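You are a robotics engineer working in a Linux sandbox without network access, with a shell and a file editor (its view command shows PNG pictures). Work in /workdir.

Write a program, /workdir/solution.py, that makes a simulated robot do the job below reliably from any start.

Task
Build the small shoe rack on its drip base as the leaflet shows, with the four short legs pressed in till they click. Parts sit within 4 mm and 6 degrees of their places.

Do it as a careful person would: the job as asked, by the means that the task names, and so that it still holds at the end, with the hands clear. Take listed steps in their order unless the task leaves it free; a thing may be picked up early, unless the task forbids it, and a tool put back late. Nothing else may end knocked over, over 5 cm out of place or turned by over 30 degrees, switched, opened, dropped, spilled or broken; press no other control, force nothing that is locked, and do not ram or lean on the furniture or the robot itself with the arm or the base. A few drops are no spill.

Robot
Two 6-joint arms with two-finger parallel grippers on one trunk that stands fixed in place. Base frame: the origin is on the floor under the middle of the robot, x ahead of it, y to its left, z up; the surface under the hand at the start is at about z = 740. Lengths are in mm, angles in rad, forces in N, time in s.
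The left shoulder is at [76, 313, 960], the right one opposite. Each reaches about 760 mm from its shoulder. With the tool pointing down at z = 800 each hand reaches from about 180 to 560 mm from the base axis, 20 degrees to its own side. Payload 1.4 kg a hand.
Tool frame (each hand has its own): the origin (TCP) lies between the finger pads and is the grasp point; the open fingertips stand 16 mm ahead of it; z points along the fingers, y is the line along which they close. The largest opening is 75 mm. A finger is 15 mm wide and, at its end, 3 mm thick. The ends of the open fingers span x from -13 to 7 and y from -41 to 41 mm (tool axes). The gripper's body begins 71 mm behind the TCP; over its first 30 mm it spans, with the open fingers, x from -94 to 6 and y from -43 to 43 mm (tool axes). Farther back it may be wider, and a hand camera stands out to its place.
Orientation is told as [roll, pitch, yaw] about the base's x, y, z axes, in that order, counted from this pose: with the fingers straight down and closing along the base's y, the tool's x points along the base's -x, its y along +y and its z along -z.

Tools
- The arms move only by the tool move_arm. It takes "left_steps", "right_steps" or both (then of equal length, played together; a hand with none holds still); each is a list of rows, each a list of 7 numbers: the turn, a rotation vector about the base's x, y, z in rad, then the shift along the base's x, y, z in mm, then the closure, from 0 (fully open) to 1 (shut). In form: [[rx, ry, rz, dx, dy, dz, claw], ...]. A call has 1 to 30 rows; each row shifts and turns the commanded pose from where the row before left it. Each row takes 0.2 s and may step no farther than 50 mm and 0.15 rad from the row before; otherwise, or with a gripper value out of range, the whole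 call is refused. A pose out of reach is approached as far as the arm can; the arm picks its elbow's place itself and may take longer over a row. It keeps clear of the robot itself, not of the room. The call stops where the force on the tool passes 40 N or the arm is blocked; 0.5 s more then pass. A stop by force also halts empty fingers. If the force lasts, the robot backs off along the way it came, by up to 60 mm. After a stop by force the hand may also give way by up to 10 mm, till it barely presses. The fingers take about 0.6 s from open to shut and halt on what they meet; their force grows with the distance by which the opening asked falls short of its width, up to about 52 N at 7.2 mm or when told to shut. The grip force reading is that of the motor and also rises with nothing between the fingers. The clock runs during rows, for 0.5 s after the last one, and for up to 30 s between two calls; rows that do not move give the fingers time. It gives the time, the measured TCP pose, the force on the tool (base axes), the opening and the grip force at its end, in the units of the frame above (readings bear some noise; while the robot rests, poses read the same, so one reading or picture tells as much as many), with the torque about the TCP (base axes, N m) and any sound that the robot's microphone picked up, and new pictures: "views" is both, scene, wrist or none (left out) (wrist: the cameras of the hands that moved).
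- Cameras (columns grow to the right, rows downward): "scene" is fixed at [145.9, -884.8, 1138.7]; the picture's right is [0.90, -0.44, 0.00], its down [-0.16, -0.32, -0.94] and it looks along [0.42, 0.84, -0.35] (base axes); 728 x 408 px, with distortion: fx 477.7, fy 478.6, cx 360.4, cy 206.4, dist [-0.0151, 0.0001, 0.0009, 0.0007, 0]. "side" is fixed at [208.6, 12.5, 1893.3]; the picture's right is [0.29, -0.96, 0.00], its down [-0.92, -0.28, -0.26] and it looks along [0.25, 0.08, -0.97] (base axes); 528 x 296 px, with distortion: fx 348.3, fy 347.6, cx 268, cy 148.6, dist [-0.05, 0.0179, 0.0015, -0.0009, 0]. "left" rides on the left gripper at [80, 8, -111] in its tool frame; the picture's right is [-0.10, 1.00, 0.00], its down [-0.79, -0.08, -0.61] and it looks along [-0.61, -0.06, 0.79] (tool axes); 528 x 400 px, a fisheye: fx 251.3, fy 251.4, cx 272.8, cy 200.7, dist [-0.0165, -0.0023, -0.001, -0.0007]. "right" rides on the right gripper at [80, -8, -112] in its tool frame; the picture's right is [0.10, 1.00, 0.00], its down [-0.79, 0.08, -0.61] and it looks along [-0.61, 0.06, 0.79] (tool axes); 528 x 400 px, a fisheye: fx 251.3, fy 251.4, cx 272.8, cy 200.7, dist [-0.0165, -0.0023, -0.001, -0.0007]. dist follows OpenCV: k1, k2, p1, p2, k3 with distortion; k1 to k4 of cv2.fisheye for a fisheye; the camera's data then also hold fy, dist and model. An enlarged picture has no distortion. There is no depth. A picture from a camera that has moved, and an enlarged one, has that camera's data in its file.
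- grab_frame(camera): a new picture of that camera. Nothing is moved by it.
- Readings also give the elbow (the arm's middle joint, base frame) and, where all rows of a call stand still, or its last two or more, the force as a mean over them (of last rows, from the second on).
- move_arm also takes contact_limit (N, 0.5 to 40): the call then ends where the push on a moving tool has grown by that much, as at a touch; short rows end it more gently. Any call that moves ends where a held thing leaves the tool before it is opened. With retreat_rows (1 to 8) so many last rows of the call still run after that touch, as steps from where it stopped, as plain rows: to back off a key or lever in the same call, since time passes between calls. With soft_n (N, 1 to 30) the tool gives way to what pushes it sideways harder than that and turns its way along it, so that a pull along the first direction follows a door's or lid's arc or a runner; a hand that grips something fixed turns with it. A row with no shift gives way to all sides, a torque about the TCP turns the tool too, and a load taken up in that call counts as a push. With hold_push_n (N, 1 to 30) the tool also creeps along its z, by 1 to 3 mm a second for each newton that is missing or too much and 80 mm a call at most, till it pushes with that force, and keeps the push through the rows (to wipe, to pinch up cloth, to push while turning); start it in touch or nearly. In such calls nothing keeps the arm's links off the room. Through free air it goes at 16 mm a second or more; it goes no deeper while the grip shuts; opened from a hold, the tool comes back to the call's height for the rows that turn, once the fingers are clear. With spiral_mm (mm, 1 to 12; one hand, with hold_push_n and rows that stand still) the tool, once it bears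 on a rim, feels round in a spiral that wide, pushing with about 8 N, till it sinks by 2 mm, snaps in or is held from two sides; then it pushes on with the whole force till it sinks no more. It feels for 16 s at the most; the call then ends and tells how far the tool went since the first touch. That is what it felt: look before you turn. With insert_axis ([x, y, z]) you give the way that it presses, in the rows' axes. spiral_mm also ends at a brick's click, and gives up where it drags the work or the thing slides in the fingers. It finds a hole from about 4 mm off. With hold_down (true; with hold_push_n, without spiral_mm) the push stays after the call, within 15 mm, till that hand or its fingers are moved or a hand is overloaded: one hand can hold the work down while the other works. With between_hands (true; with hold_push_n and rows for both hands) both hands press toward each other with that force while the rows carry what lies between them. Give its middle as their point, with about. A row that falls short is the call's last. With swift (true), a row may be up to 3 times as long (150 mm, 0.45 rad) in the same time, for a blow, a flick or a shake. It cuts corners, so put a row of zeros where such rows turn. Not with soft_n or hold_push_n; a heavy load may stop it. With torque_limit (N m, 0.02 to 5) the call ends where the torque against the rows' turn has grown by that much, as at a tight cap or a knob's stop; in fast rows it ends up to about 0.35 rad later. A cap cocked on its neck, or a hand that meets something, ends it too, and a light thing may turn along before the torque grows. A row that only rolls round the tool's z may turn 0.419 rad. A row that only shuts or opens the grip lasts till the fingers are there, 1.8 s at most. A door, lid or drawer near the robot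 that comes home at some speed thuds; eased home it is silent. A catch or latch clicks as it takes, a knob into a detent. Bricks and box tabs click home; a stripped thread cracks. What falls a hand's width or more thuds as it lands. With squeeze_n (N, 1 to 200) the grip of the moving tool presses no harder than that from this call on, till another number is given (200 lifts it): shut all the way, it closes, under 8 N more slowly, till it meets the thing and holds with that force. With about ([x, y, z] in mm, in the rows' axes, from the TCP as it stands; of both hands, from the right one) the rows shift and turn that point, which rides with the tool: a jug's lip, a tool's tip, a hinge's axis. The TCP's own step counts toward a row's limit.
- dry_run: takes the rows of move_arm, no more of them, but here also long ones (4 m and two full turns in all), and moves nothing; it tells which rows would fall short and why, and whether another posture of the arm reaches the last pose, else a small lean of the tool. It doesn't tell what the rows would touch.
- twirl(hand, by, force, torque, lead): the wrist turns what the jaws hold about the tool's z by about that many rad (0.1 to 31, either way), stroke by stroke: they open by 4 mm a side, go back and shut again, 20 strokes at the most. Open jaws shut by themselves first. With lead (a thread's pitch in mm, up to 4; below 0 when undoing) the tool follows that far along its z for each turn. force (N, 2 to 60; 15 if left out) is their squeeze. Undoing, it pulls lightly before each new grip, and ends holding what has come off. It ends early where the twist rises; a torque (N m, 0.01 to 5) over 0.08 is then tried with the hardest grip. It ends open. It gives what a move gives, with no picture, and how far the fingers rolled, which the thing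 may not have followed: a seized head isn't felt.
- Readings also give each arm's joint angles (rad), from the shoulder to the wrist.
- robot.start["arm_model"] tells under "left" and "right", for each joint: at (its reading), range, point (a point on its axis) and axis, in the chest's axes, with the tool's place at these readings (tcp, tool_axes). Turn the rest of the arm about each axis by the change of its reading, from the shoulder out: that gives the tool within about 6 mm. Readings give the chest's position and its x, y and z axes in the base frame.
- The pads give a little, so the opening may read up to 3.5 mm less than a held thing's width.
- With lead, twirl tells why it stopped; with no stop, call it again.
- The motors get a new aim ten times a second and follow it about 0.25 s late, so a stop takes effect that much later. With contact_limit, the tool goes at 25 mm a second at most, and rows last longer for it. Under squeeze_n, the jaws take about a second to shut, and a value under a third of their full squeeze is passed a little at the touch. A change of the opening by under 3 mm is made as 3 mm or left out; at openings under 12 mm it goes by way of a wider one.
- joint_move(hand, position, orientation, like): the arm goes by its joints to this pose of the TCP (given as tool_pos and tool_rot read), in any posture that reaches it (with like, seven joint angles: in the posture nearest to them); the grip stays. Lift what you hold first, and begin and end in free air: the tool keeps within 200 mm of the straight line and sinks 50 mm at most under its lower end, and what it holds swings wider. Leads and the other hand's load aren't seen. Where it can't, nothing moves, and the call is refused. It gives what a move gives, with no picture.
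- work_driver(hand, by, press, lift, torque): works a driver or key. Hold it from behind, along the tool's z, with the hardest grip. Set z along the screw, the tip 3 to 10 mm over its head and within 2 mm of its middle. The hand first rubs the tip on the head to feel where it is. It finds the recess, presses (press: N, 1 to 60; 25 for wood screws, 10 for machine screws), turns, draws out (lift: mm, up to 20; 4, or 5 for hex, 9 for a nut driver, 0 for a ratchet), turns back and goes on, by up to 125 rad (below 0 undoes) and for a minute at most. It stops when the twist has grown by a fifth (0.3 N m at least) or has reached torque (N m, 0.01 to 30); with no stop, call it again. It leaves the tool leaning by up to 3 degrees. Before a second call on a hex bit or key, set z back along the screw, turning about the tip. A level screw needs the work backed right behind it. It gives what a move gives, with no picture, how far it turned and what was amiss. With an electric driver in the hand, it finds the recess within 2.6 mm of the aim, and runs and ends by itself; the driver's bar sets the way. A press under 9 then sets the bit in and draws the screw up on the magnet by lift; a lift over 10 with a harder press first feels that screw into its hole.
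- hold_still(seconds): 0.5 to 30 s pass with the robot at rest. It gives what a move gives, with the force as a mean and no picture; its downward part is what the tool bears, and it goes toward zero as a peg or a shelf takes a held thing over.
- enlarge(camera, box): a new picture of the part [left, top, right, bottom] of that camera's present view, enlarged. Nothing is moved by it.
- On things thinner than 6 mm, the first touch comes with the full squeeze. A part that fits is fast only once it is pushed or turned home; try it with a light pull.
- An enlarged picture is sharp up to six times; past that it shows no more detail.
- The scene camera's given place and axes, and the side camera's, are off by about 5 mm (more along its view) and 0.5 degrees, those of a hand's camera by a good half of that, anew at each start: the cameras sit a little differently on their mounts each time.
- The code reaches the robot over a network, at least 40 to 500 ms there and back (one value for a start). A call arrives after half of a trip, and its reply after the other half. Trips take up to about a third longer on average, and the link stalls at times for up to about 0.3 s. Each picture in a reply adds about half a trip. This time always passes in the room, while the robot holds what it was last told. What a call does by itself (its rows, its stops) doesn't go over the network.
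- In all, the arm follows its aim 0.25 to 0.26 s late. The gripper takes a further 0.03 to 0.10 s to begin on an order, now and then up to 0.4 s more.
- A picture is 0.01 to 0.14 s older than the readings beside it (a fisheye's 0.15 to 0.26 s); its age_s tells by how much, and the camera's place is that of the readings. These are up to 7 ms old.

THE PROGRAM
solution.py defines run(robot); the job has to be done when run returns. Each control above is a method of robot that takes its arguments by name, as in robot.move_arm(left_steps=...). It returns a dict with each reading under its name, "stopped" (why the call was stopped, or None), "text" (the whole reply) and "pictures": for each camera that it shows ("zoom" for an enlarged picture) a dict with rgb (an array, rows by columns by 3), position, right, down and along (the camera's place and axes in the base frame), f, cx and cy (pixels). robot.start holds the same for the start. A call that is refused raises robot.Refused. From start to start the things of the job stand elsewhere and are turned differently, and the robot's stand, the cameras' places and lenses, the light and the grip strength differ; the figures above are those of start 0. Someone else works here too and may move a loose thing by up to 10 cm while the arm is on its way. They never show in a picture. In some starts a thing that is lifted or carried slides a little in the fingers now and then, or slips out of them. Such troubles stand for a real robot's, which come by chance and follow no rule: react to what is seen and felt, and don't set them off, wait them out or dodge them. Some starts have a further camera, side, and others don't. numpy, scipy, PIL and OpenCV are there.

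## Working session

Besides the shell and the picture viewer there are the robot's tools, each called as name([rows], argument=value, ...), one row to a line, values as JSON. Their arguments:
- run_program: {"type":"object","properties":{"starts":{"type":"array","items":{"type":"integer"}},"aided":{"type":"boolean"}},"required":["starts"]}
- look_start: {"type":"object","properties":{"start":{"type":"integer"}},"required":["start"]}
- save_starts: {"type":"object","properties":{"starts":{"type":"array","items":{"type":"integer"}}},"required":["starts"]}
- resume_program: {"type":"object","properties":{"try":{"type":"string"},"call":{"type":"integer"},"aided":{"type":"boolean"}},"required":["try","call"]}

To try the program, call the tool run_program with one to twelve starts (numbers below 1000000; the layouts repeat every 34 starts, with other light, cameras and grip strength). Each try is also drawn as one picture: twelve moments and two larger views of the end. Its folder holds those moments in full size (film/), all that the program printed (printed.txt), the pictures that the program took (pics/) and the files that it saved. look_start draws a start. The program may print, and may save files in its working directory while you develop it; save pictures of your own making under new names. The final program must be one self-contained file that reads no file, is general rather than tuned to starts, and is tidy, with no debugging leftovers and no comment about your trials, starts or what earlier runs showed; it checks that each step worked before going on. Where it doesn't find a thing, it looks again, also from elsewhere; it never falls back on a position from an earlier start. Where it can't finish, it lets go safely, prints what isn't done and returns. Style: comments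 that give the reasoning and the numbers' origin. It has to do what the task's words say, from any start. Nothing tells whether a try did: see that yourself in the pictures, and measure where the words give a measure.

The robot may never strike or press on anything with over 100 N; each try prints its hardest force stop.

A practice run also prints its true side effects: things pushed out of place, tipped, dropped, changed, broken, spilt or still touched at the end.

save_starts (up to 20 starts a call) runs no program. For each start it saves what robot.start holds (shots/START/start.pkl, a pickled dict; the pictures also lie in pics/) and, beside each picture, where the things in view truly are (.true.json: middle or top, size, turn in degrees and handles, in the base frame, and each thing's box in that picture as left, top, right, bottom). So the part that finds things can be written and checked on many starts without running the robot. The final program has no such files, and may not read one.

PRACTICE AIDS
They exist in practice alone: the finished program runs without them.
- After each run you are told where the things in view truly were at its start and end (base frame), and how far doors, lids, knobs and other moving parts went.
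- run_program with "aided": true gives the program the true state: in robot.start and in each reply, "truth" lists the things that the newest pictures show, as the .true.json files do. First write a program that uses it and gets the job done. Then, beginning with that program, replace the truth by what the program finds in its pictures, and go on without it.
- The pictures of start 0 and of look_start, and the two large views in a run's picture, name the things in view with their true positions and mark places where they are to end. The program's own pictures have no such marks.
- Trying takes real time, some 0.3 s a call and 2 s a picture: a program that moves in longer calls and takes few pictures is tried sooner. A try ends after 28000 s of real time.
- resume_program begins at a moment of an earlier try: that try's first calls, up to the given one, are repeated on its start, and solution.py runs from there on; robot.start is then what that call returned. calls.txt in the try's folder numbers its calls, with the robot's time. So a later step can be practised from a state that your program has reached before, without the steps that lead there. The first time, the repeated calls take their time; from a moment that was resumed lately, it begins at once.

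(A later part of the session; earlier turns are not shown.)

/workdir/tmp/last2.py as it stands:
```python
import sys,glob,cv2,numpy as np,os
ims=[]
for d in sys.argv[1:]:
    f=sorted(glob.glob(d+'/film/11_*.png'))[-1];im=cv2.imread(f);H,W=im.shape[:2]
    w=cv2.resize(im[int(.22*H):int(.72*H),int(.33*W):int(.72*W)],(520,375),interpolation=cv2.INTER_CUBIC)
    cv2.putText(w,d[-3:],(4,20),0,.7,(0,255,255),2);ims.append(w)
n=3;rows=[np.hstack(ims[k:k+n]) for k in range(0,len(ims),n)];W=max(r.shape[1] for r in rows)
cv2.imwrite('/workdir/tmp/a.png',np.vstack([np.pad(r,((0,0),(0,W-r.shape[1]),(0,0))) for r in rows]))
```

View /workdir/tmp/a.png

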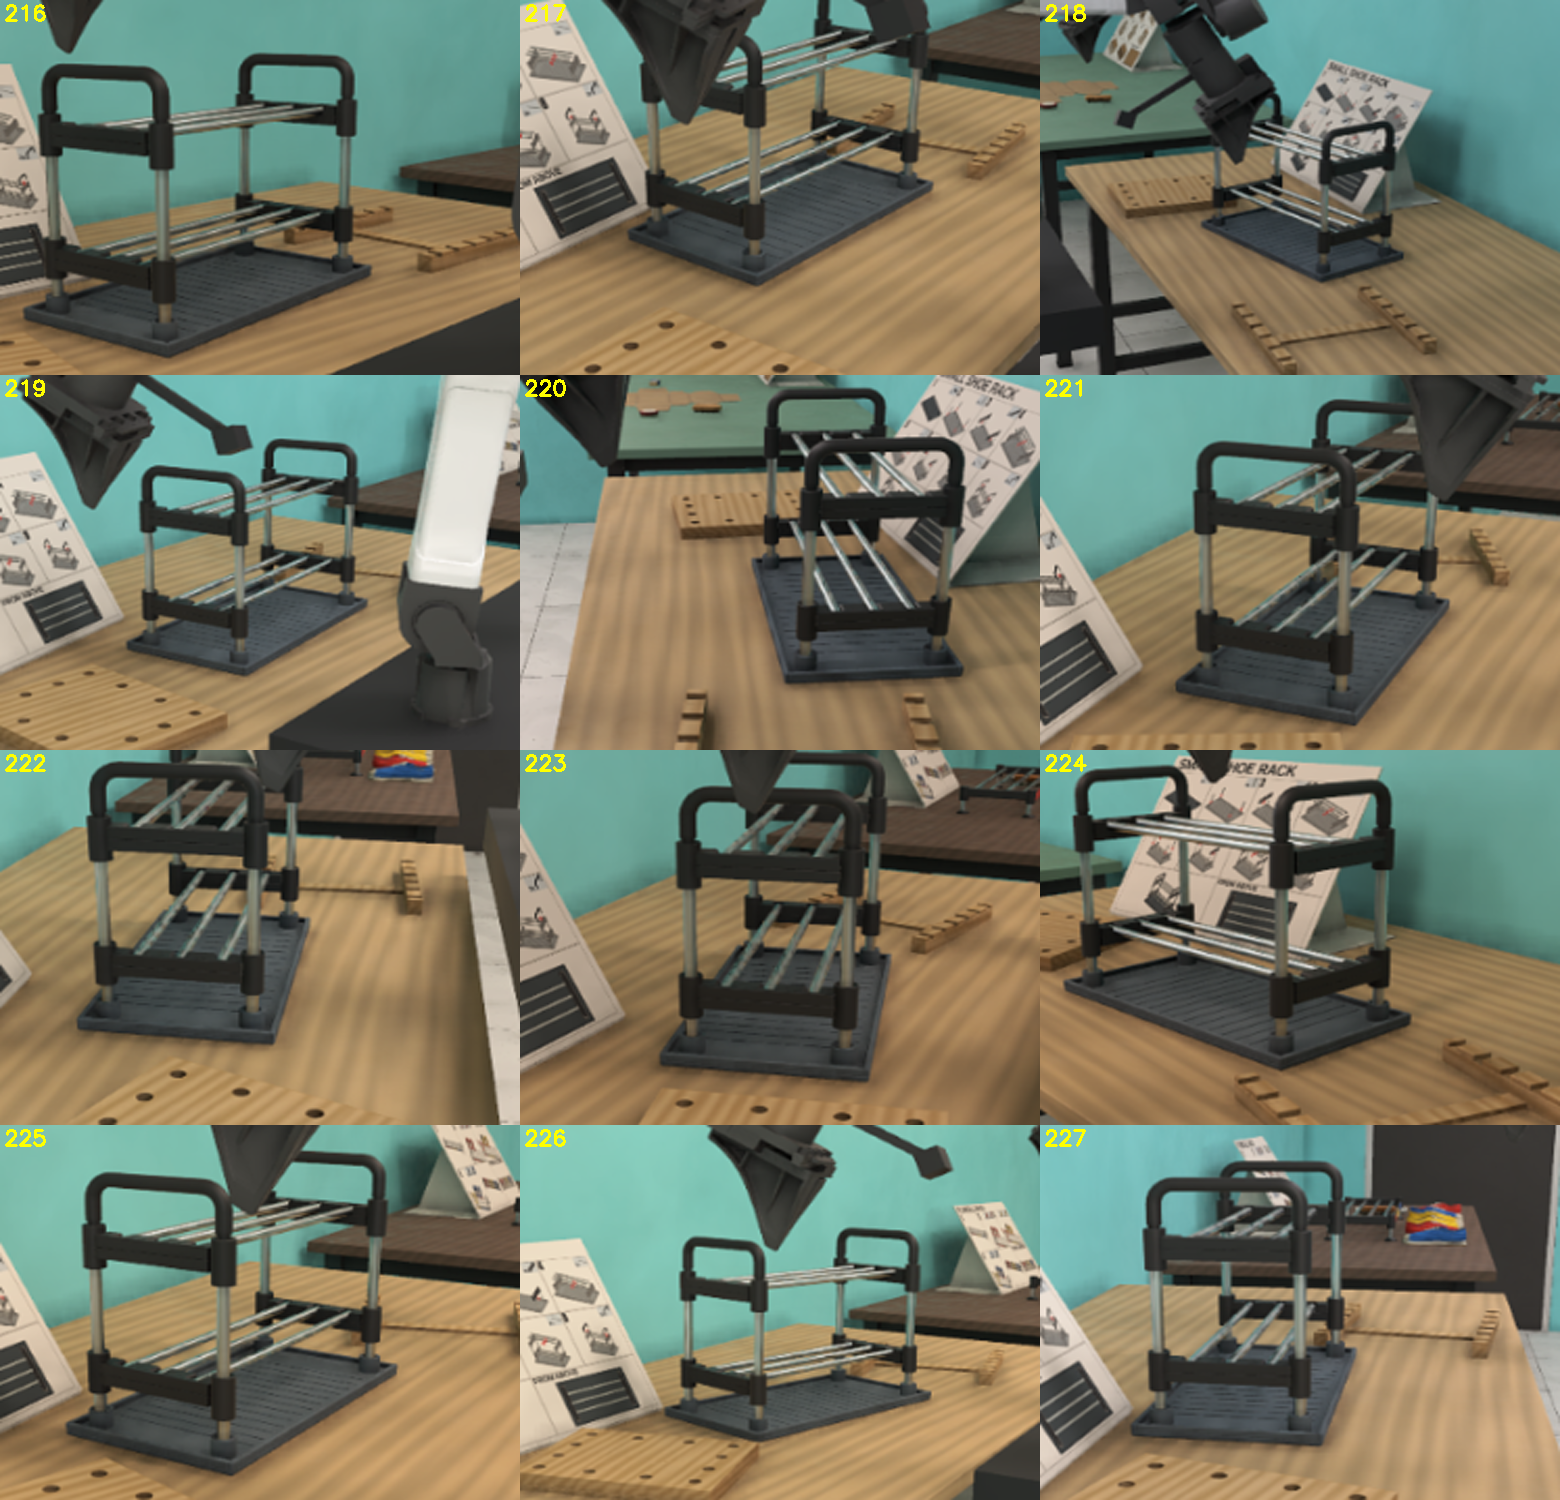

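run_program(starts=[228,229,230,231,232,233,234,235,236,237,238,241])

```text
start 228: the program ran to its end; ended at 1718 s after 701 calls; force stops 0; side effects: none; picture: runs/058_start228/film.png
truly, at the start (base frame, mm): drip base middle [510.0, -61.0, 754.0], turned -88.0 degrees; long post middle [588.0, 334.0, 811.0], turned -91.0 degrees; long post middle [587.0, 288.0, 811.0], turned -91.0 degrees; long post middle [586.0, 241.0, 811.0], turned -91.0 degrees; long post middle [585.0, 194.0, 811.0], turned -91.0 degrees; side bar middle [308.0, 231.0, 762.0], turned 16.0 degrees; side bar middle [276.0, -220.0, 762.0], turned -169.0 degrees; shelf rod middle [456.0, -378.0, 763.0], turned 8.0 degrees; shelf rod middle [461.0, -415.0, 763.0], turned 8.0 degrees; shelf rod middle [466.0, -453.0, 763.0], turned 8.0 degrees; side bar middle [319.0, 19.0, 762.0], turned -41.0 degrees; side bar middle [354.0, -185.0, 762.0], turned -18.0 degrees; shelf rod middle [472.0, -491.0, 763.0], turned 8.0 degrees; shelf rod middle [477.0, -528.0, 763.0], turned 8.0 degrees; shelf rod middle [482.0, -566.0, 763.0], turned 8.0 degrees; hoop handle middle [461.0, 267.0, 784.0], turned -1.0 degrees
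truly, at the end (base frame, mm): drip base middle [510.0, -61.0, 754.0], turned -88.0 degrees; long post middle [435.0, 91.0, 877.0], turned -118.0 degrees; long post middle [575.0, 96.0, 877.0], turned -103.0 degrees; long post middle [446.0, -218.0, 877.0], turned -148.0 degrees; long post middle [585.0, -213.0, 877.0], turned -88.0 degrees; side bar middle [516.0, -216.0, 944.0], turned 92.0 degrees; side bar middle [515.0, -216.0, 810.0], turned 92.0 degrees; shelf rod middle [550.0, -60.0, 817.0], turned 92.0 degrees; shelf rod middle [510.0, -61.0, 817.0], turned 92.0 degrees; shelf rod middle [511.0, -62.0, 951.0], turned 92.0 degrees; side bar middle [505.0, 93.0, 944.0], turned -88.0 degrees; side bar middle [505.0, 94.0, 810.0], turned -88.0 degrees; shelf rod middle [471.0, -63.0, 951.0], turned 92.0 degrees; shelf rod middle [470.0, -63.0, 817.0], turned 92.0 degrees; shelf rod middle [550.0, -61.0, 951.0], turned 92.0 degrees; hoop handle middle [515.0, -216.0, 984.0], turned -88.0 degrees

start 229: the program ran to its end; ended at 1708 s after 676 calls; force stops 0; side effects: none; picture: runs/058_start229/film.png
truly, at the start (base frame, mm): drip base middle [441.0, -11.0, 754.0], turned -94.0 degrees; long post middle [576.0, 413.0, 811.0], turned -95.0 degrees; long post middle [572.0, 367.0, 811.0], turned -95.0 degrees; long post middle [568.0, 320.0, 811.0], turned -95.0 degrees; long post middle [563.0, 274.0, 811.0], turned -95.0 degrees; side bar middle [226.0, 160.0, 762.0], turned -6.0 degrees; side bar middle [231.0, -130.0, 762.0], turned 176.0 degrees; shelf rod middle [427.0, -278.0, 763.0], turned -2.0 degrees; shelf rod middle [426.0, -316.0, 763.0], turned -2.0 degrees; shelf rod middle [424.0, -354.0, 763.0], turned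 -2.0 degrees; side bar middle [291.0, 111.0, 762.0], turned 173.0 degrees; side bar middle [292.0, -156.0, 762.0], turned 10.0 degrees; shelf rod middle [423.0, -392.0, 763.0], turned -2.0 degrees; shelf rod middle [422.0, -430.0, 763.0], turned -2.0 degrees; shelf rod middle [421.0, -468.0, 763.0], turned -2.0 degrees; hoop handle middle [445.0, 355.0, 784.0], turned -5.0 degrees
truly, at the end (base frame, mm): drip base middle [441.0, -11.0, 754.0], turned -94.0 degrees; long post middle [500.0, -171.0, 877.0], turned -153.0 degrees; long post middle [522.0, 139.0, 877.0], turned -124.0 degrees; long post middle [360.0, -161.0, 877.0], turned -169.0 degrees; long post middle [382.0, 148.0, 877.0], turned -109.0 degrees; side bar middle [430.0, -166.0, 944.0], turned 86.0 degrees; side bar middle [452.0, 144.0, 944.0], turned -94.0 degrees; shelf rod middle [442.0, -11.0, 817.0], turned 86.0 degrees; shelf rod middle [481.0, -14.0, 817.0], turned 86.0 degrees; shelf rod middle [441.0, -11.0, 951.0], turned 86.0 degrees; side bar middle [452.0, 144.0, 810.0], turned -94.0 degrees; side bar middle [430.0, -166.0, 810.0], turned 86.0 degrees; shelf rod middle [401.0, -10.0, 951.0], turned 86.0 degrees; shelf rod middle [402.0, -7.0, 817.0], turned 86.0 degrees; shelf rod middle [481.0, -14.0, 951.0], turned 86.0 degrees; hoop handle middle [452.0, 143.0, 984.0], turned -94.0 degrees

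start 230: the program ran to its end; ended at 1597 s after 693 calls; force stops 0; side effects: none; picture: runs/058_start230/film.png
truly, at the start (base frame, mm): drip base middle [533.0, 91.0, 754.0], turned -92.0 degrees; long post middle [550.0, 469.0, 811.0], turned -100.0 degrees; long post middle [542.0, 423.0, 811.0], turned -100.0 degrees; long post middle [533.0, 377.0, 811.0], turned -100.0 degrees; long post middle [525.0, 331.0, 811.0], turned -100.0 degrees; side bar middle [344.0, 161.0, 762.0], turned -4.0 degrees; side bar middle [316.0, -38.0, 762.0], turned -16.0 degrees; shelf rod middle [465.0, -184.0, 763.0], turned 7.0 degrees; shelf rod middle [469.0, -222.0, 763.0], turned 7.0 degrees; shelf rod middle [474.0, -260.0, 763.0], turned 7.0 degrees; side bar middle [398.0, 155.0, 762.0], turned 180.0 degrees; side bar middle [400.0, -51.0, 762.0], turned 2.0 degrees; shelf rod middle [478.0, -297.0, 763.0], turned 7.0 degrees; shelf rod middle [483.0, -335.0, 763.0], turned 7.0 degrees; shelf rod middle [488.0, -373.0, 763.0], turned 7.0 degrees; hoop handle middle [414.0, 422.0, 784.0], turned -10.0 degrees
truly, at the end (base frame, mm): drip base middle [533.0, 91.0, 754.0], turned -92.0 degrees; long post middle [458.0, -62.0, 877.0], turned -153.0 degrees; long post middle [469.0, 249.0, 877.0], turned -122.0 degrees; long post middle [598.0, -67.0, 877.0], turned -139.0 degrees; long post middle [609.0, 244.0, 877.0], turned -107.0 degrees; side bar middle [539.0, 247.0, 944.0], turned -92.0 degrees; side bar middle [527.0, -65.0, 944.0], turned 88.0 degrees; shelf rod middle [534.0, 89.0, 817.0], turned 88.0 degrees; shelf rod middle [574.0, 88.0, 817.0], turned 88.0 degrees; shelf rod middle [534.0, 92.0, 951.0], turned 88.0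 degrees; side bar middle [539.0, 246.0, 810.0], turned -92.0 degrees; side bar middle [528.0, -64.0, 810.0], turned 88.0 degrees; shelf rod middle [494.0, 95.0, 951.0], turned 88.0 degrees; shelf rod middle [494.0, 92.0, 817.0], turned 88.0 degrees; shelf rod middle [574.0, 90.0, 951.0], turned 88.0 degrees; hoop handle middle [539.0, 247.0, 984.0], turned -92.0 degrees
Trying anew: the rod doesn't go in.

start 231: the program ran to its end; ended at 1824 s after 697 calls; force stops 0; side effects: none; picture: runs/058_start231/film.png
truly, at the start (base frame, mm): drip base middle [531.0, -33.0, 754.0], turned -89.0 degrees; long post middle [462.0, 407.0, 811.0], turned -77.0 degrees; long post middle [472.0, 362.0, 811.0], turned -77.0 degrees; long post middle [483.0, 316.0, 811.0], turned -77.0 degrees; long post middle [493.0, 271.0, 811.0], turned -77.0 degrees; side bar middle [291.0, -2.0, 762.0], turned 7.0 degrees; side bar middle [255.0, -334.0, 762.0], turned -3.0 degrees; shelf rod middle [464.0, -339.0, 763.0], turned 13.0 degrees; shelf rod middle [473.0, -376.0, 763.0], turned 13.0 degrees; shelf rod middle [482.0, -413.0, 763.0], turned 13.0 degrees; side bar middle [366.0, 62.0, 762.0], turned -166.0 degrees; side bar middle [347.0, -193.0, 762.0], turned -15.0 degrees; shelf rod middle [490.0, -450.0, 763.0], turned 13.0 degrees; shelf rod middle [499.0, -487.0, 763.0], turned 13.0 degrees; shelf rod middle [508.0, -524.0, 763.0], turned 13.0 degrees; hoop handle middle [356.0, 312.0, 784.0], turned 13.0 degrees
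truly, at the end (base frame, mm): drip base middle [532.0, -34.0, 754.0], turned -89.0 degrees; long post middle [466.0, -190.0, 877.0], turned -134.0 degrees; long post middle [458.0, 120.0, 877.0], turned -119.0 degrees; long post middle [598.0, 123.0, 877.0], turned -88.0 degrees; long post middle [606.0, -187.0, 877.0], turned -119.0 degrees; side bar middle [528.0, 122.0, 810.0], turned -89.0 degrees; side bar middle [536.0, -188.0, 944.0], turned 92.0 degrees; shelf rod middle [572.0, -33.0, 817.0], turned 91.0 degrees; shelf rod middle [532.0, -34.0, 817.0], turned 91.0 degrees; shelf rod middle [532.0, -33.0, 951.0], turned 91.0 degrees; side bar middle [536.0, -188.0, 810.0], turned 91.0 degrees; side bar middle [528.0, 122.0, 944.0], turned -89.0 degrees; shelf rod middle [492.0, -34.0, 951.0], turned 91.0 degrees; shelf rod middle [492.0, -35.0, 817.0], turned 91.0 degrees; shelf rod middle [571.0, -32.0, 951.0], turned 92.0 degrees; hoop handle middle [536.0, -188.0, 984.0], turned -88.0 degrees

start 232: the program ran to its end; ended at 1535 s after 663 calls; force stops 0; side effects: none; picture: runs/058_start232/film.png
truly, at the start (base frame, mm): drip base middle [551.0, 80.0, 754.0], turned -91.0 degrees; long post middle [624.0, 485.0, 811.0], turned -91.0 degrees; long post middle [623.0, 438.0, 811.0], turned -91.0 degrees; long post middle [623.0, 392.0, 811.0], turned -91.0 degrees; long post middle [622.0, 345.0, 811.0], turned -91.0 degrees; side bar middle [333.0, 240.0, 762.0], turned 171.0 degrees; side bar middle [352.0, -93.0, 762.0], turned 173.0 degrees; shelf rod middle [538.0, -209.0, 763.0], turned 23.0 degrees; shelf rod middle [552.0, -244.0, 763.0], turned 23.0 degrees; shelf rod middle [567.0, -279.0, 763.0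], turned 23.0 degrees; side bar middle [419.0, 133.0, 762.0], turned -176.0 degrees; side bar middle [296.0, -97.0, 762.0], turned -179.0 degrees; shelf rod middle [582.0, -314.0, 763.0], turned 23.0 degrees; shelf rod middle [597.0, -349.0, 763.0], turned 23.0 degrees; shelf rod middle [611.0, -384.0, 763.0], turned 23.0 degrees; hoop handle middle [498.0, 417.0, 784.0], turned -1.0 degrees
truly, at the end (base frame, mm): drip base middle [552.0, 79.0, 754.0], turned -91.0 degrees; long post middle [485.0, 237.0, 877.0], turned -106.0 degrees; long post middle [479.0, -74.0, 877.0], turned -151.0 degrees; long post middle [625.0, 234.0, 877.0], turned -106.0 degrees; long post middle [619.0, -77.0, 877.0], turned -135.0 degrees; side bar middle [548.0, -76.0, 944.0], turned 89.0 degrees; side bar middle [555.0, 235.0, 944.0], turned -91.0 degrees; shelf rod middle [592.0, 80.0, 817.0], turned 89.0 degrees; shelf rod middle [552.0, 79.0, 817.0], turned 89.0 degrees; shelf rod middle [552.0, 82.0, 951.0], turned 89.0 degrees; side bar middle [549.0, -75.0, 810.0], turned 89.0 degrees; side bar middle [555.0, 235.0, 810.0], turned -91.0 degrees; shelf rod middle [512.0, 82.0, 951.0], turned 89.0 degrees; shelf rod middle [512.0, 81.0, 817.0], turned 89.0 degrees; shelf rod middle [592.0, 81.0, 951.0], turned 89.0 degrees; hoop handle middle [548.0, -76.0, 984.0], turned -91.0 degrees

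start 233: the program ran to its end; ended at 1455 s after 628 calls; force stops 0; side effects: none; picture: runs/058_start233/film.png
truly, at the start (base frame, mm): drip base middle [437.0, 9.0, 754.0], turned -90.0 degrees; long post middle [500.0, 473.0, 811.0], turned -73.0 degrees; long post middle [513.0, 428.0, 811.0], turned -73.0 degrees; long post middle [526.0, 383.0, 811.0], turned -73.0 degrees; long post middle [540.0, 338.0, 811.0], turned -73.0 degrees; side bar middle [248.0, 242.0, 762.0], turned 6.0 degrees; side bar middle [238.0, -99.0, 762.0], turned 176.0 degrees; shelf rod middle [456.0, -209.0, 763.0], turned -1.0 degrees; shelf rod middle [455.0, -247.0, 763.0], turned -1.0 degrees; shelf rod middle [455.0, -285.0, 763.0], turned -1.0 degrees; side bar middle [305.0, 108.0, 762.0], turned -177.0 degrees; side bar middle [296.0, -100.0, 762.0], turned 10.0 degrees; shelf rod middle [454.0, -323.0, 763.0], turned -1.0 degrees; shelf rod middle [454.0, -361.0, 763.0], turned -1.0 degrees; shelf rod middle [453.0, -399.0, 763.0], turned -1.0 degrees; hoop handle middle [400.0, 370.0, 784.0], turned 17.0 degrees
truly, at the end (base frame, mm): drip base middle [437.0, 9.0, 754.0], turned -90.0 degrees; long post middle [368.0, 165.0, 877.0], turned -121.0 degrees; long post middle [507.0, -146.0, 877.0], turned -135.0 degrees; long post middle [367.0, -146.0, 877.0], turned -150.0 degrees; long post middle [508.0, 164.0, 877.0], turned -90.0 degrees; side bar middle [437.0, -146.0, 944.0], turned 90.0 degrees; side bar middle [438.0, 165.0, 944.0], turned -91.0 degrees; shelf rod middle [438.0, 11.0, 817.0], turned 90.0 degrees; shelf rod middle [478.0, 9.0, 817.0], turned 90.0 degrees; shelf rod middle [438.0, 11.0, 951.0], turned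 90.0 degrees; side bar middle [438.0, 164.0, 810.0], turned -90.0 degrees; side bar middle [437.0, -146.0, 810.0], turned 90.0 degrees; shelf rod middle [398.0, 10.0, 951.0], turned 90.0 degrees; shelf rod middle [398.0, 10.0, 817.0], turned 90.0 degrees; shelf rod middle [477.0, 9.0, 951.0], turned 90.0 degrees; hoop handle middle [437.0, -147.0, 984.0], turned 90.0 degrees

start 234: the program ran to its end; ended at 1833 s after 710 calls; force stops 0; side effects: none; picture: runs/058_start234/film.png
truly, at the start (base frame, mm): drip base middle [622.0, 137.0, 754.0], turned 90.0 degrees; long post middle [567.0, 530.0, 811.0], turned -95.0 degrees; long post middle [563.0, 483.0, 811.0], turned -95.0 degrees; long post middle [559.0, 437.0, 811.0], turned -95.0 degrees; long post middle [556.0, 390.0, 811.0], turned -95.0 degrees; side bar middle [336.0, 211.0, 762.0], turned -178.0 degrees; side bar middle [344.0, 8.0, 762.0], turned 180.0 degrees; shelf rod middle [555.0, -164.0, 763.0], turned -2.0 degrees; shelf rod middle [554.0, -202.0, 763.0], turned -2.0 degrees; shelf rod middle [552.0, -240.0, 763.0], turned -2.0 degrees; side bar middle [425.0, 169.0, 762.0], turned 156.0 degrees; side bar middle [436.0, -21.0, 762.0], turned -8.0 degrees; shelf rod middle [551.0, -278.0, 763.0], turned -2.0 degrees; shelf rod middle [550.0, -316.0, 763.0], turned -2.0 degrees; shelf rod middle [549.0, -354.0, 763.0], turned -2.0 degrees; hoop handle middle [437.0, 470.0, 784.0], turned -5.0 degrees
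truly, at the end (base frame, mm): drip base middle [622.0, 137.0, 754.0], turned 90.0 degrees; long post middle [553.0, 292.0, 877.0], turned -121.0 degrees; long post middle [551.0, -18.0, 877.0], turned -151.0 degrees; long post middle [693.0, 292.0, 877.0], turned -105.0 degrees; long post middle [692.0, -18.0, 877.0], turned -131.0 degrees; side bar middle [621.0, -18.0, 944.0], turned 90.0 degrees; side bar middle [622.0, -18.0, 810.0], turned 90.0 degrees; shelf rod middle [663.0, 137.0, 951.0], turned 90.0 degrees; shelf rod middle [583.0, 136.0, 817.0], turned 90.0 degrees; shelf rod middle [583.0, 139.0, 951.0], turned 90.0 degrees; side bar middle [623.0, 292.0, 810.0], turned -90.0 degrees; side bar middle [623.0, 292.0, 944.0], turned -90.0 degrees; shelf rod middle [623.0, 137.0, 951.0], turned 90.0 degrees; shelf rod middle [663.0, 136.0, 817.0], turned 90.0 degrees; shelf rod middle [622.0, 137.0, 817.0], turned 90.0 degrees; hoop handle middle [621.0, -18.0, 984.0], turned -90.0 degrees

start 235: the program ran to its end; ended at 1748 s after 773 calls; force stops 0; side effects: none; picture: runs/058_start235/film.png
truly, at the start (base frame, mm): drip base middle [607.0, -27.0, 754.0], turned 179.0 degrees; long post middle [621.0, 454.0, 811.0], turned -79.0 degrees; long post middle [630.0, 408.0, 811.0], turned -79.0 degrees; long post middle [638.0, 363.0, 811.0], turned -79.0 degrees; long post middle [647.0, 317.0, 811.0], turned -79.0 degrees; side bar middle [577.0, 205.0, 762.0], turned 85.0 degrees; side bar middle [324.0, 76.0, 762.0], turned -20.0 degrees; shelf rod middle [475.0, -239.0, 763.0], turned 1.0 degrees; shelf rod middle [476.0, -277.0, 763.0], turned 1.0 degrees; shelf rod middle [477.0, -315.0, 763.0], turned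 1.0 degrees; side bar middle [398.0, 105.0, 762.0], turned 180.0 degrees; side bar middle [479.0, -178.0, 762.0], turned -87.0 degrees; shelf rod middle [478.0, -353.0, 763.0], turned 1.0 degrees; shelf rod middle [478.0, -391.0, 763.0], turned 1.0 degrees; shelf rod middle [479.0, -429.0, 763.0], turned 1.0 degrees; hoop handle middle [511.0, 363.0, 784.0], turned 11.0 degrees
truly, at the end (base frame, mm): drip base middle [530.0, -22.0, 754.0], turned 140.0 degrees; long post middle [693.0, -68.0, 877.0], turned -85.0 degrees; long post middle [604.0, -176.0, 877.0], turned -85.0 degrees; long post middle [456.0, 131.0, 877.0], turned -114.0 degrees; long post middle [366.0, 23.0, 877.0], turned -115.0 degrees; side bar middle [648.0, -122.0, 944.0], turned 140.0 degrees; side bar middle [411.0, 77.0, 810.0], turned -40.0 degrees; shelf rod middle [530.0, -22.0, 817.0], turned -40.0 degrees; shelf rod middle [555.0, 8.0, 817.0], turned -40.0 degrees; shelf rod middle [529.0, -22.0, 951.0], turned -40.0 degrees; side bar middle [648.0, -122.0, 810.0], turned 140.0 degrees; side bar middle [411.0, 77.0, 944.0], turned -40.0 degrees; shelf rod middle [505.0, -54.0, 951.0], turned -40.0 degrees; shelf rod middle [504.0, -53.0, 817.0], turned -40.0 degrees; shelf rod middle [555.0, 8.0, 951.0], turned -40.0 degrees; hoop handle middle [648.0, -122.0, 984.0], turned -40.0 degrees

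start 236: the program ran to its end; ended at 1800 s after 733 calls; force stops 0; side effects: none; picture: runs/058_start236/film.png
truly, at the start (base frame, mm): drip base middle [579.0, -122.0, 754.0], turned 165.0 degrees; long post middle [626.0, 345.0, 811.0], turned -96.0 degrees; long post middle [621.0, 298.0, 811.0], turned -96.0 degrees; long post middle [616.0, 252.0, 811.0], turned -96.0 degrees; long post middle [612.0, 205.0, 811.0], turned -96.0 degrees; side bar middle [314.0, 116.0, 762.0], turned 40.0 degrees; side bar middle [260.0, -181.0, 762.0], turned -178.0 degrees; shelf rod middle [544.0, -329.0, 763.0], turned -8.0 degrees; shelf rod middle [538.0, -366.0, 763.0], turned -8.0 degrees; shelf rod middle [533.0, -404.0, 763.0], turned -8.0 degrees; side bar middle [546.0, 91.0, 762.0], turned -109.0 degrees; side bar middle [320.0, -94.0, 762.0], turned 7.0 degrees; shelf rod middle [527.0, -441.0, 763.0], turned -8.0 degrees; shelf rod middle [522.0, -479.0, 763.0], turned -8.0 degrees; shelf rod middle [516.0, -517.0, 763.0], turned -8.0 degrees; hoop handle middle [494.0, 287.0, 784.0], turned -6.0 degrees
truly, at the end (base frame, mm): drip base middle [560.0, -79.0, 754.0], turned 139.0 degrees; long post middle [397.0, -31.0, 877.0], turned -146.0 degrees; long post middle [489.0, 75.0, 877.0], turned -116.0 degrees; long post middle [632.0, -234.0, 877.0], turned 109.0 degrees; long post middle [724.0, -128.0, 877.0], turned -116.0 degrees; side bar middle [443.0, 22.0, 944.0], turned -41.0 degrees; side bar middle [678.0, -181.0, 810.0], turned 139.0 degrees; shelf rod middle [561.0, -80.0, 817.0], turned -41.0 degrees; shelf rod middle [587.0, -50.0, 817.0], turned -41.0 degrees; shelf rod middle [562.0, -80.0, 951.0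], turned -41.0 degrees; side bar middle [678.0, -181.0, 944.0], turned 139.0 degrees; side bar middle [443.0, 22.0, 810.0], turned -41.0 degrees; shelf rod middle [536.0, -110.0, 951.0], turned -41.0 degrees; shelf rod middle [535.0, -110.0, 817.0], turned -41.0 degrees; shelf rod middle [587.0, -49.0, 951.0], turned -41.0 degrees; hoop handle middle [678.0, -181.0, 984.0], turned 139.0 degrees

start 237: the program ran to its end; ended at 1801 s after 754 calls; force stops 0; side effects: none; picture: runs/058_start237/film.png
truly, at the start (base frame, mm): drip base middle [485.0, 34.0, 754.0], turned -85.0 degrees; long post middle [523.0, 414.0, 811.0], turned -106.0 degrees; long post middle [510.0, 369.0, 811.0], turned -106.0 degrees; long post middle [497.0, 324.0, 811.0], turned -106.0 degrees; long post middle [484.0, 279.0, 811.0], turned -106.0 degrees; side bar middle [280.0, 144.0, 762.0], turned 13.0 degrees; side bar middle [295.0, -115.0, 762.0], turned 171.0 degrees; shelf rod middle [506.0, -254.0, 763.0], turned 0.0 degrees; shelf rod middle [506.0, -292.0, 763.0], turned 0.0 degrees; shelf rod middle [506.0, -330.0, 763.0], turned 0.0 degrees; side bar middle [338.0, 96.0, 762.0], turned 179.0 degrees; side bar middle [348.0, -105.0, 762.0], turned 0.0 degrees; shelf rod middle [506.0, -368.0, 763.0], turned 0.0 degrees; shelf rod middle [505.0, -406.0, 763.0], turned 0.0 degrees; shelf rod middle [505.0, -444.0, 763.0], turned 0.0 degrees; hoop handle middle [384.0, 382.0, 784.0], turned -16.0 degrees
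truly, at the end (base frame, mm): drip base middle [486.0, 33.0, 754.0], turned -85.0 degrees; long post middle [542.0, 194.0, 877.0], turned -129.0 degrees; long post middle [430.0, -127.0, 877.0], turned -161.0 degrees; long post middle [570.0, -115.0, 877.0], turned -145.0 degrees; long post middle [403.0, 182.0, 877.0], turned -129.0 degrees; side bar middle [500.0, -121.0, 944.0], turned 95.0 degrees; side bar middle [472.0, 188.0, 810.0], turned -85.0 degrees; shelf rod middle [486.0, 35.0, 817.0], turned 95.0 degrees; shelf rod middle [526.0, 38.0, 817.0], turned 95.0 degrees; shelf rod middle [486.0, 33.0, 951.0], turned 95.0 degrees; side bar middle [500.0, -121.0, 810.0], turned 95.0 degrees; side bar middle [472.0, 188.0, 944.0], turned -85.0 degrees; shelf rod middle [446.0, 30.0, 951.0], turned 95.0 degrees; shelf rod middle [446.0, 30.0, 817.0], turned 95.0 degrees; shelf rod middle [526.0, 37.0, 951.0], turned 95.0 degrees; hoop handle middle [499.0, -121.0, 984.0], turned 95.0 degrees
Trying anew: the bar stands elsewhere than it seemed.
Trying anew: something is in the left hand's way.
Trying anew: the bar stands elsewhere than it seemed.
Trying anew: the bar is the other way round.

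start 238: the program ran to its end; ended at 1994 s after 765 calls; force stops 0; side effects: none; picture: runs/058_start238/film.png
truly, at the start (base frame, mm): drip base middle [527.0, 20.0, 754.0], turned -86.0 degrees; long post middle [629.0, 392.0, 811.0], turned -96.0 degrees; long post middle [624.0, 346.0, 811.0], turned -96.0 degrees; long post middle [620.0, 299.0, 811.0], turned -96.0 degrees; long post middle [615.0, 253.0, 811.0], turned -96.0 degrees; side bar middle [331.0, 347.0, 762.0], turned 16.0 degrees; side bar middle [288.0, -42.0, 762.0], turned -165.0 degrees; shelf rod middle [493.0, -248.0, 763.0], turned -12.0 degrees; shelf rod middle [485.0, -285.0, 763.0], turned -12.0 degrees; shelf rod middle [477.0, -322.0, 763.0], turned -12.0 degrees; side bar middle [366.0, 104.0, 762.0], turned -168.0 degrees; side bar middle [371.0, -113.0, 762.0], turned 16.0 degrees; shelf rod middle [470.0, -359.0, 763.0], turned -12.0 degrees; shelf rod middle [462.0, -397.0, 763.0], turned -12.0 degrees; shelf rod middle [454.0, -434.0, 763.0], turned -12.0 degrees; hoop handle middle [497.0, 335.0, 784.0], turned -6.0 degrees
truly, at the end (base frame, mm): drip base middle [527.0, 20.0, 754.0], turned -86.0 degrees; long post middle [447.0, 170.0, 877.0], turned -116.0 degrees; long post middle [468.0, -139.0, 877.0], turned -147.0 degrees; long post middle [587.0, 179.0, 877.0], turned -101.0 degrees; long post middle [607.0, -130.0, 877.0], turned -146.0 degrees; side bar middle [517.0, 175.0, 944.0], turned -86.0 degrees; side bar middle [517.0, 175.0, 810.0], turned -86.0 degrees; shelf rod middle [567.0, 24.0, 951.0], turned 94.0 degrees; shelf rod middle [487.0, 19.0, 817.0], turned 94.0 degrees; shelf rod middle [488.0, 18.0, 951.0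], turned 94.0 degrees; side bar middle [538.0, -135.0, 810.0], turned 94.0 degrees; side bar middle [538.0, -135.0, 944.0], turned 94.0 degrees; shelf rod middle [528.0, 21.0, 951.0], turned 94.0 degrees; shelf rod middle [567.0, 23.0, 817.0], turned 94.0 degrees; shelf rod middle [527.0, 22.0, 817.0], turned 94.0 degrees; hoop handle middle [538.0, -134.0, 984.0], turned 94.0 degrees
Trying anew: the rod doesn't sit in its place.
Trying anew: the rod isn't where it was.

start 241: the program ran to its end; ended at 2025 s after 867 calls; force stops 0; side effects: none; picture: runs/058_start241/film.png
truly, at the start (base frame, mm): drip base middle [700.0, -23.0, 754.0], turned -81.0 degrees; long post middle [647.0, 401.0, 811.0], turned -76.0 degrees; long post middle [658.0, 356.0, 811.0], turned -76.0 degrees; long post middle [669.0, 311.0, 811.0], turned -76.0 degrees; long post middle [680.0, 265.0, 811.0], turned -76.0 degrees; side bar middle [454.0, 72.0, 762.0], turned 0.0 degrees; side bar middle [438.0, -122.0, 762.0], turned -180.0 degrees; shelf rod middle [525.0, -308.0, 763.0], turned -2.0 degrees; shelf rod middle [524.0, -346.0, 763.0], turned -2.0 degrees; shelf rod middle [523.0, -384.0, 763.0], turned -2.0 degrees; side bar middle [517.0, 43.0, 762.0], turned 175.0 degrees; side bar middle [500.0, -168.0, 762.0], turned 162.0 degrees; shelf rod middle [522.0, -422.0, 763.0], turned -2.0 degrees; shelf rod middle [521.0, -460.0, 763.0], turned -2.0 degrees; shelf rod middle [520.0, -498.0, 763.0], turned -2.0 degrees; hoop handle middle [542.0, 303.0, 784.0], turned 14.0 degrees
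truly, at the end (base frame, mm): drip base middle [628.0, -10.0, 754.0], turned -79.0 degrees; long post middle [727.0, -148.0, 877.0], turned 177.0 degrees; long post middle [665.0, 156.0, 877.0], turned -94.0 degrees; long post middle [528.0, 128.0, 877.0], turned -94.0 degrees; long post middle [590.0, -176.0, 877.0], turned -153.0 degrees; side bar middle [597.0, 142.0, 944.0], turned -78.0 degrees; side bar middle [658.0, -162.0, 944.0], turned 101.0 degrees; shelf rod middle [667.0, -2.0, 817.0], turned -79.0 degrees; shelf rod middle [628.0, -10.0, 817.0], turned 101.0 degrees; shelf rod middle [628.0, -12.0, 951.0], turned 101.0 degrees; side bar middle [597.0, 142.0, 810.0], turned -79.0 degrees; side bar middle [659.0, -162.0, 810.0], turned 101.0 degrees; shelf rod middle [588.0, -17.0, 951.0], turned 101.0 degrees; shelf rod middle [589.0, -18.0, 817.0], turned 101.0 degrees; shelf rod middle [667.0, -3.0, 951.0], turned 101.0 degrees; hoop handle middle [658.0, -162.0, 984.0], turned -79.0 degrees
Trying anew: the rod doesn't go in.
```

```bash
cd /workdir; cat > tmp/meas.py <<'E'
import numpy as np
D={
228:("510 -61 -88","435 91 575 96 446 -218 585 -213","516 -216 92 515 -216 92 505 93 -88 505 94 -88 515 -216 -88","550 -60 510 -61 511 -62 471 -63 470 -63 550 -61"),
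229:("441 -11 -94","500 -171 522 139 360 -161 382 148","430 -166 86 452 144 -94 452 144 -94 430 -166 86 452 143 -94","442 -11 481 -14 441 -11 401 -10 402 -7 481 -14"),
230:("533 91 -92","458 -62 469 249 598 -67 609 244","539 247 -92 527 -65 88 539 246 -92 528 -64 88 539 247 -92","534 89 574 88 534 92 494 95 494 92 574 90"),
231:("532 -34 -89","466 -190 458 120 598 123 606 -187","528 122 -89 536 -188 92 536 -188 91 528 122 -89 536 -188 -88","572 -33 532 -34 532 -33 492 -34 492 -35 571 -32"),
232:("552 79 -91","485 237 479 -74 625 234 619 -77","548 -76 89 555 235 -91 549 -75 89 555 235 -91 548 -76 -91","592 80 552 79 552 82 512 82 512 81 592 81"),
233:("437 9 -90","368 165 507 -146 367 -146 508 164","437 -146 90 438 165 -91 438 164 -90 437 -146 90 437 -147 90","438 11 478 9 438 11 398 10 398 10 477 9"),
234:("622 137 90","553 292 551 -18 693 292 692 -18","621 -18 90 622 -18 90 623 292 -90 623 292 -90 621 -18 -90","663 137 583 136 583 139 623 137 663 136 622 137"),
235:("530 -22 140","693 -68 604 -176 456 131 366 23","648 -122 140 411 77 -40 648 -122 140 411 77 -40 648 -122 -40","530 -22 555 8 529 -22 505 -54 504 -53 555 8"),
236:("560 -79 139","397 -31 489 75 632 -234 724 -128","443 22 -41 678 -181 139 678 -181 139 443 22 -41 678 -181 139","561 -80 587 -50 562 -80 536 -110 535 -110 587 -49"),
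237:("486 33 -85","542 194 430 -127 570 -115 403 182","500 -121 95 472 188 -85 500 -121 95 472 188 -85 499 -121 95","486 35 526 38 486 33 446 30 446 30 526 37"),
238:("527 20 -86","447 170 468 -139 587 179 607 -130","517 175 -86 517 175 -86 538 -135 94 538 -135 94 538 -134 94","567 24 487 19 488 18 528 21 567 23 527 22"),
241:("628 -10 -79","727 -148 665 156 528 128 590 -176","597 142 -78 658 -162 101 597 142 -79 659 -162 101 658 -162 -79","667 -2 628 -10 628 -12 588 -17 589 -18 667 -3")}
for s,(b,p,h,r) in D.items():
    f=lambda t,n:np.array(t.split(),float).reshape(-1,n)
    x,y,a=f(b,3)[0];c,n=np.cos(np.radians(a)),np.sin(np.radians(a));R=np.array([[c,-n],[n,c]])
    loc=lambda P:abs((P[:,:2]-[x,y])@R)
    P,H,Q=loc(f(p,2)),loc(f(h,3)),loc(f(r,2))
    dp=np.hypot(*(P-[155,70]).T).max();dh=np.hypot(*(H-[155,0]).T).max();dr=np.hypot(Q[:,0],np.minimum(Q[:,1],abs(Q[:,1]-40))).max()
    print(s,f'posts {dp:.1f} bars/handle {dh:.1f} rods {dr:.1f} turn {abs((f(h,3)[:,2]-a+90)%180-90).max():.0f}')
E
python3 tmp/meas.py; sed -i 's/int(.22\*H):int(.72\*H),int(.33\*W):int(.72\*W)/int(.14*H):int(.74*H),int(.29*W):int(.76*W)/' tmp/last2.py; python3 tmp/last2.py runs/058_start2*; cmp solution.py runs/058_start241/solution.py && echo same; cmp solution.py runs/057_start216/solution.py && echo same
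```

```text
228 posts 0.6 bars/handle 1.0 rods 1.4 turn 0
229 posts 0.5 bars/handle 0.7 rods 1.8 turn 0
230 posts 0.9 bars/handle 1.2 rods 2.8 turn 0
231 posts 1.5 bars/handle 1.7 rods 1.6 turn 1
232 posts 1.8 bars/handle 1.3 rods 3.0 turn 0
233 posts 1.4 bars/handle 1.4 rods 2.2 turn 1
234 posts 1.0 bars/handle 1.0 rods 2.2 turn 0
235 posts 1.0 bars/handle 0.8 rods 1.5 turn 0
236 posts 1.1 bars/handle 1.1 rods 2.4 turn 0
237 posts 0.8 bars/handle 0.8 rods 2.0 turn 0
238 posts 1.1 bars/handle 0.9 rods 2.0 turn 0
241 posts 2.2 bars/handle 1.4 rods 2.0 turn 1
same
same
```

View /workdir/tmp/a.png

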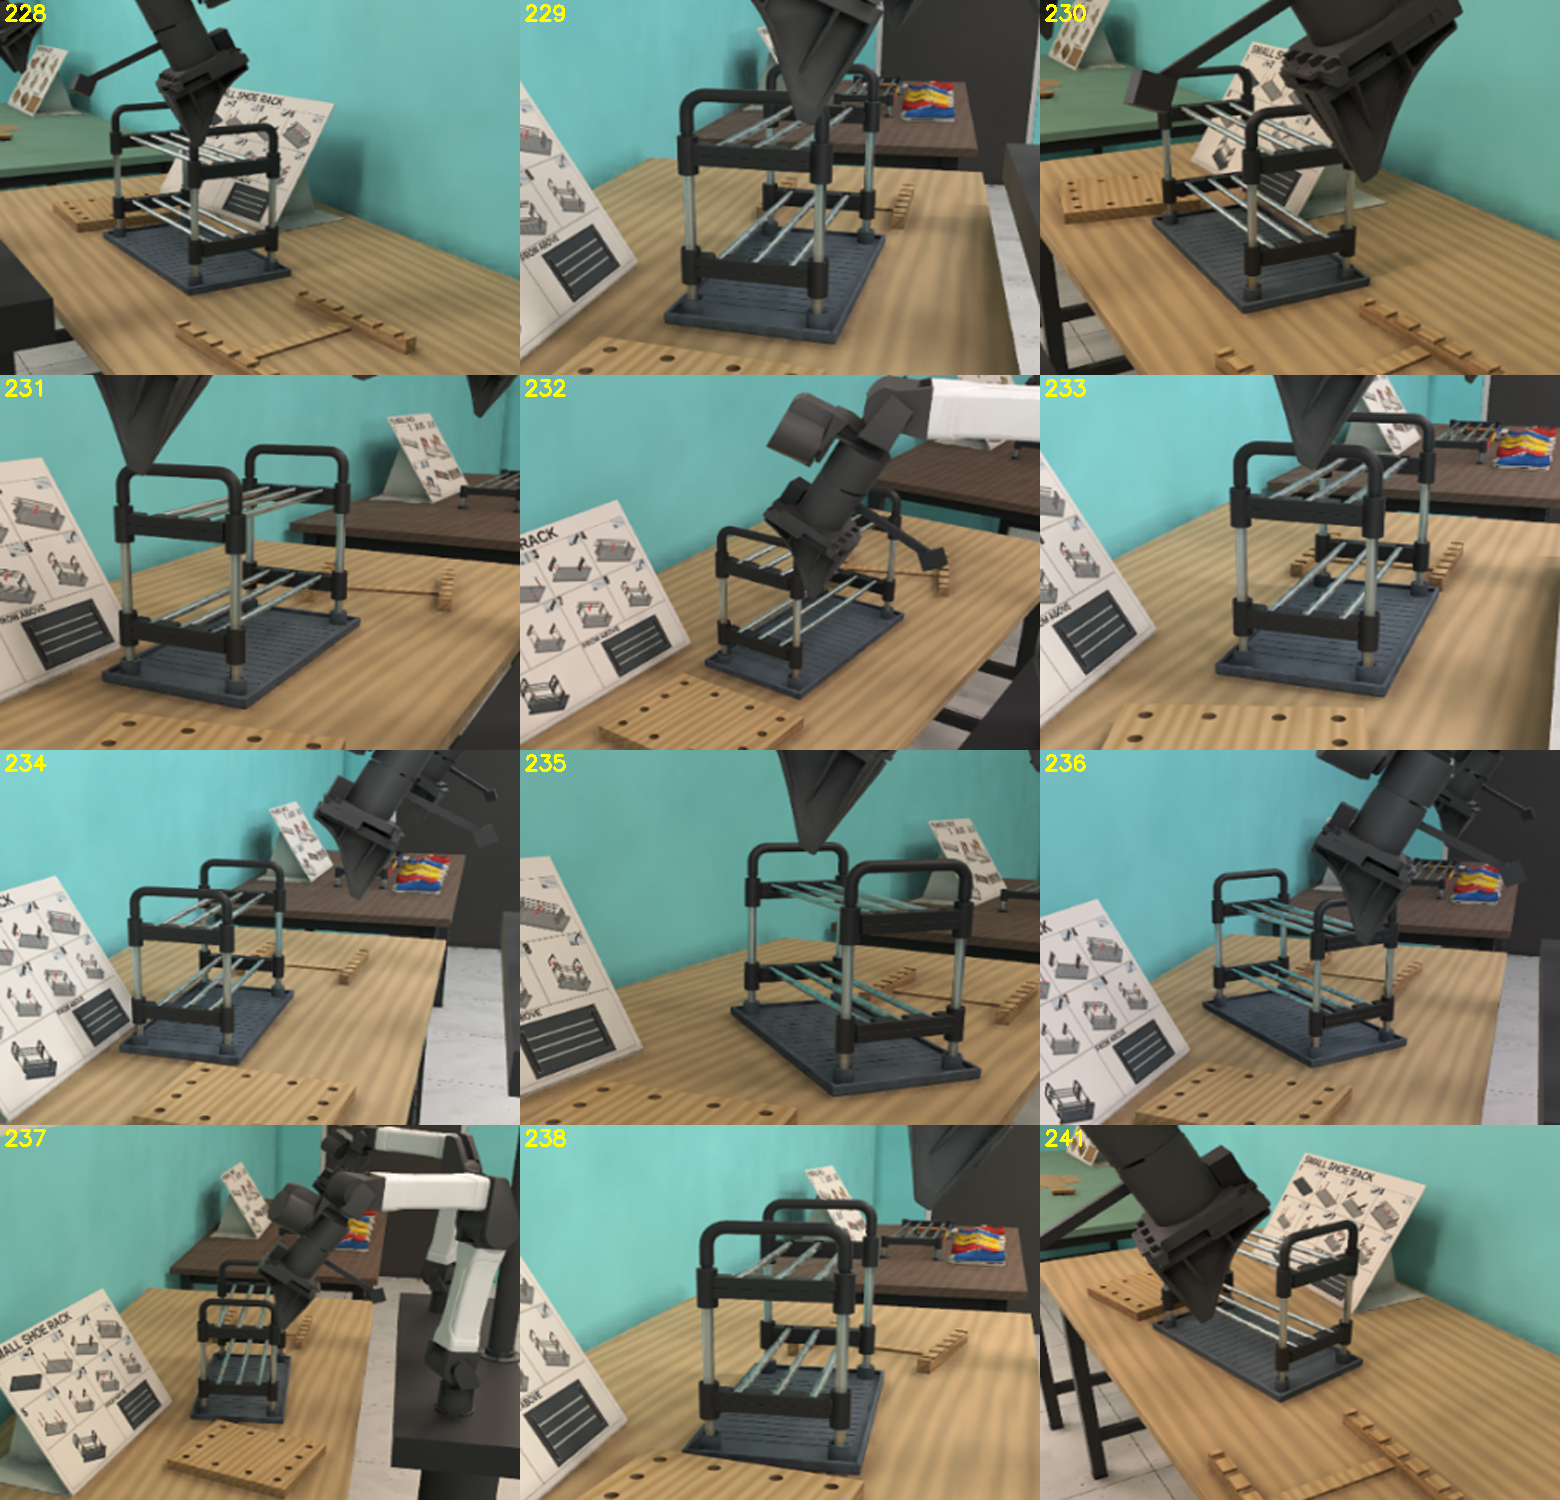

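```bash
cd /workdir; python3 - <<'E'
import glob,cv2,numpy as np,os
def pics(d): return sorted(glob.glob(d+'/pics/*.png'),key=lambda p:int(os.path.basename(p).split('_')[0]))
def sheet(fs,n,out,h=200):
    ims=[]
    for f in fs:
        i=cv2.imread(f);i=cv2.resize(i,(int(h*1.32),h),interpolation=cv2.INTER_AREA);cv2.putText(i,f.split('start')[1][:3]+' '+os.path.basename(f)[:-4],(3,14),0,.45,(0,255,255),1);ims.append(i)
    while len(ims)%n: ims.append(0*ims[0])
    cv2.imwrite(out,np.vstack([np.hstack(ims[k:k+n]) for k in range(0,len(ims),n)]))
for s in ('057_start217','058_start237','058_start238'):
    print(s,' '.join(os.path.basename(p)[:-4].replace('_left','l').replace('_right','r').replace('_zoom','z') for p in pics('runs/'+s)))
w=lambda d:[p for p in pics(d) if 'zoom' not in p][-3:]
sheet(w('runs/058_start241')+w('runs/057_start217')+w('runs/057_start218'),3,'tmp/a.png',360)
E
```

```text
057_start217 000_scene 000l 000r 000_side 004l 008r 011r 014r 015z 018r 019z 022r 023z 026l 027z 030l 036l 052l 053r 055z 077r 081r 099r 100l 101z 123l 138l 139r 140z 160r 172r 173l 174z 196l 197z 210l 211r 212z 224l 225z 226z 231r 244r 245l 246z 256r 257z 258z 262r 274r 275l 276z 290r 291z 295r 304r 305l 306z 312r 313z 318r 319z 329r 330z 335r 336l 337z 342r 343z 348r 349z 355r 356z 364r 365l 366z 372r 373z 376r 377z 390r 391z 392z 395r 408r 409l 410z 415r 416z 430r 431z 433l 434z 436l 437z 440r 441z 443r 444z 450r 456r 458r 460r 461z 463r 464z 466l 467z 469r 470z 473r 474z 478r 488r 489l 490z 496r 497z 509r 510z 512l 513z 515l 516z 519r 520z 522r 523z 528l 536l 537z 548l 554r 565r 566l 567z 578r 579z 584l 597l 598r 599z 611l 612z 615l 625l 626r 627z 640l 641z 646r 652l 658r 666r 672r 676l 689l 690r 691z 703l 704z 705z 708l 713l 715l 717l 718z 721l 730l 736l 740r 752r 753l 754z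 764r 765z 766z 771r 781r 782l 783z 788r 789z 800r 801z 805r 815r 816l 817z 830r 831z 834r 845r 846l 847z 848z 854r 855z 856z 869r 870z 871z 873l 874z 876l 877z 880r 881z 883r 884z 888l 898l 899r 900z 908l 909z 910z 914r 925r 926l 927z 938r 939z 943r 945l 947l
058_start237 000_scene 000l 000r 000_side 004l 009r 012r 015l 016z 019r 020z 023l 024z 027r 028z 031l 037l 050l 051r 052z 059l 060z 081l 097l 098r 099z 118l 129l 130r 131z 146l 157l 158r 159z 177r 178z 194r 195l 196z 197z 208r 209z 210z 214l 219l 232l 233z 249l 250r 251z 252z 263l 264z 265z 270r 283r 284l 285z 286z 292r 293l 294z 308r 309z 312r 322r 323l 324z 336r 337z 341r 352r 353l 354z 368r 369z 372r 373z 375r 376z 379l 380z 382l 383z 387l 398l 399r 400z 412l 413z 416l 427l 428r 429z 441l 442z 445l 454l 455r 456z 468l 469z 472l 484l 485r 486z 497l 498z 502r 510l 520l 526l 530r 543r 544l 545z 546z 554r 555z 556z 559r 569r 576r 580l 593l 594r 595z 596z 607l 608z 609z 613r 625r 626l 627z 628z 638r 639z 640z 644r 655r 656l 657z 658z 663r 664z 665z 677r 678z 679z 683r 695r 696l 697z 698z 711r 712z 713z 716r 717z 719r 720z 722l 723z 725l 726z 730l 741r 754r 755l 756z 757z 769r 770z 775l 787l 788r 789z 790z 801l 802z 803z 805r 808r 811l
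058_start238 000_scene 000l 000r 000_side 004l 009r 012r 016l 019l 020z 023r 024z 027r 028z 032l 033z 039l 054r 056r 058r 076r 077l 078z 082r 083z 099l 112l 113r 114z 120l 121z 139l 153l 154r 155z 160l 161z 174l 186l 187r 188z 208r 209z 221r 222l 223z 224z 236r 237z 238z 242l 253l 254r 255z 268l 269z 270z 275r 287r 288l 289z 292r 293z 298r 299z 310r 311z 315r 316z 322l 328r 330r 332r 333z 336l 337z 340r 341z 345r 356r 357l 358z 359z 364r 365z 366z 379r 380z 384r 393r 394l 395z 401r 402z 415r 416z 421r 431r 432l 433z 436r 437z 451r 452z 455r 456z 458r 459z 461l 462z 464l 465z 470l 481l 482r 483z 492l 493z 497l 506l 507r 508z 521l 522z 525l 534l 535r 536z 544l 545z 550l 559l 560r 561z 572l 573z 578r 588r 589l 590z 601r 602z 603z 608l 619l 620r 621z 632l 633z 634z 639r 650r 651l 652z 664r 665z 669r 680r 681l 682z 693r 694z 698r 709r 710l 711z 712z 715r 716z 717z 727r 728z 729z 732r 733z 735r 736z 738l 739z 741l 742z 748l 760r 773r 774l 775z 784r 785z 790l 802l 803r 804z 805z 813l 814z 815z 817r 819r 823l
```

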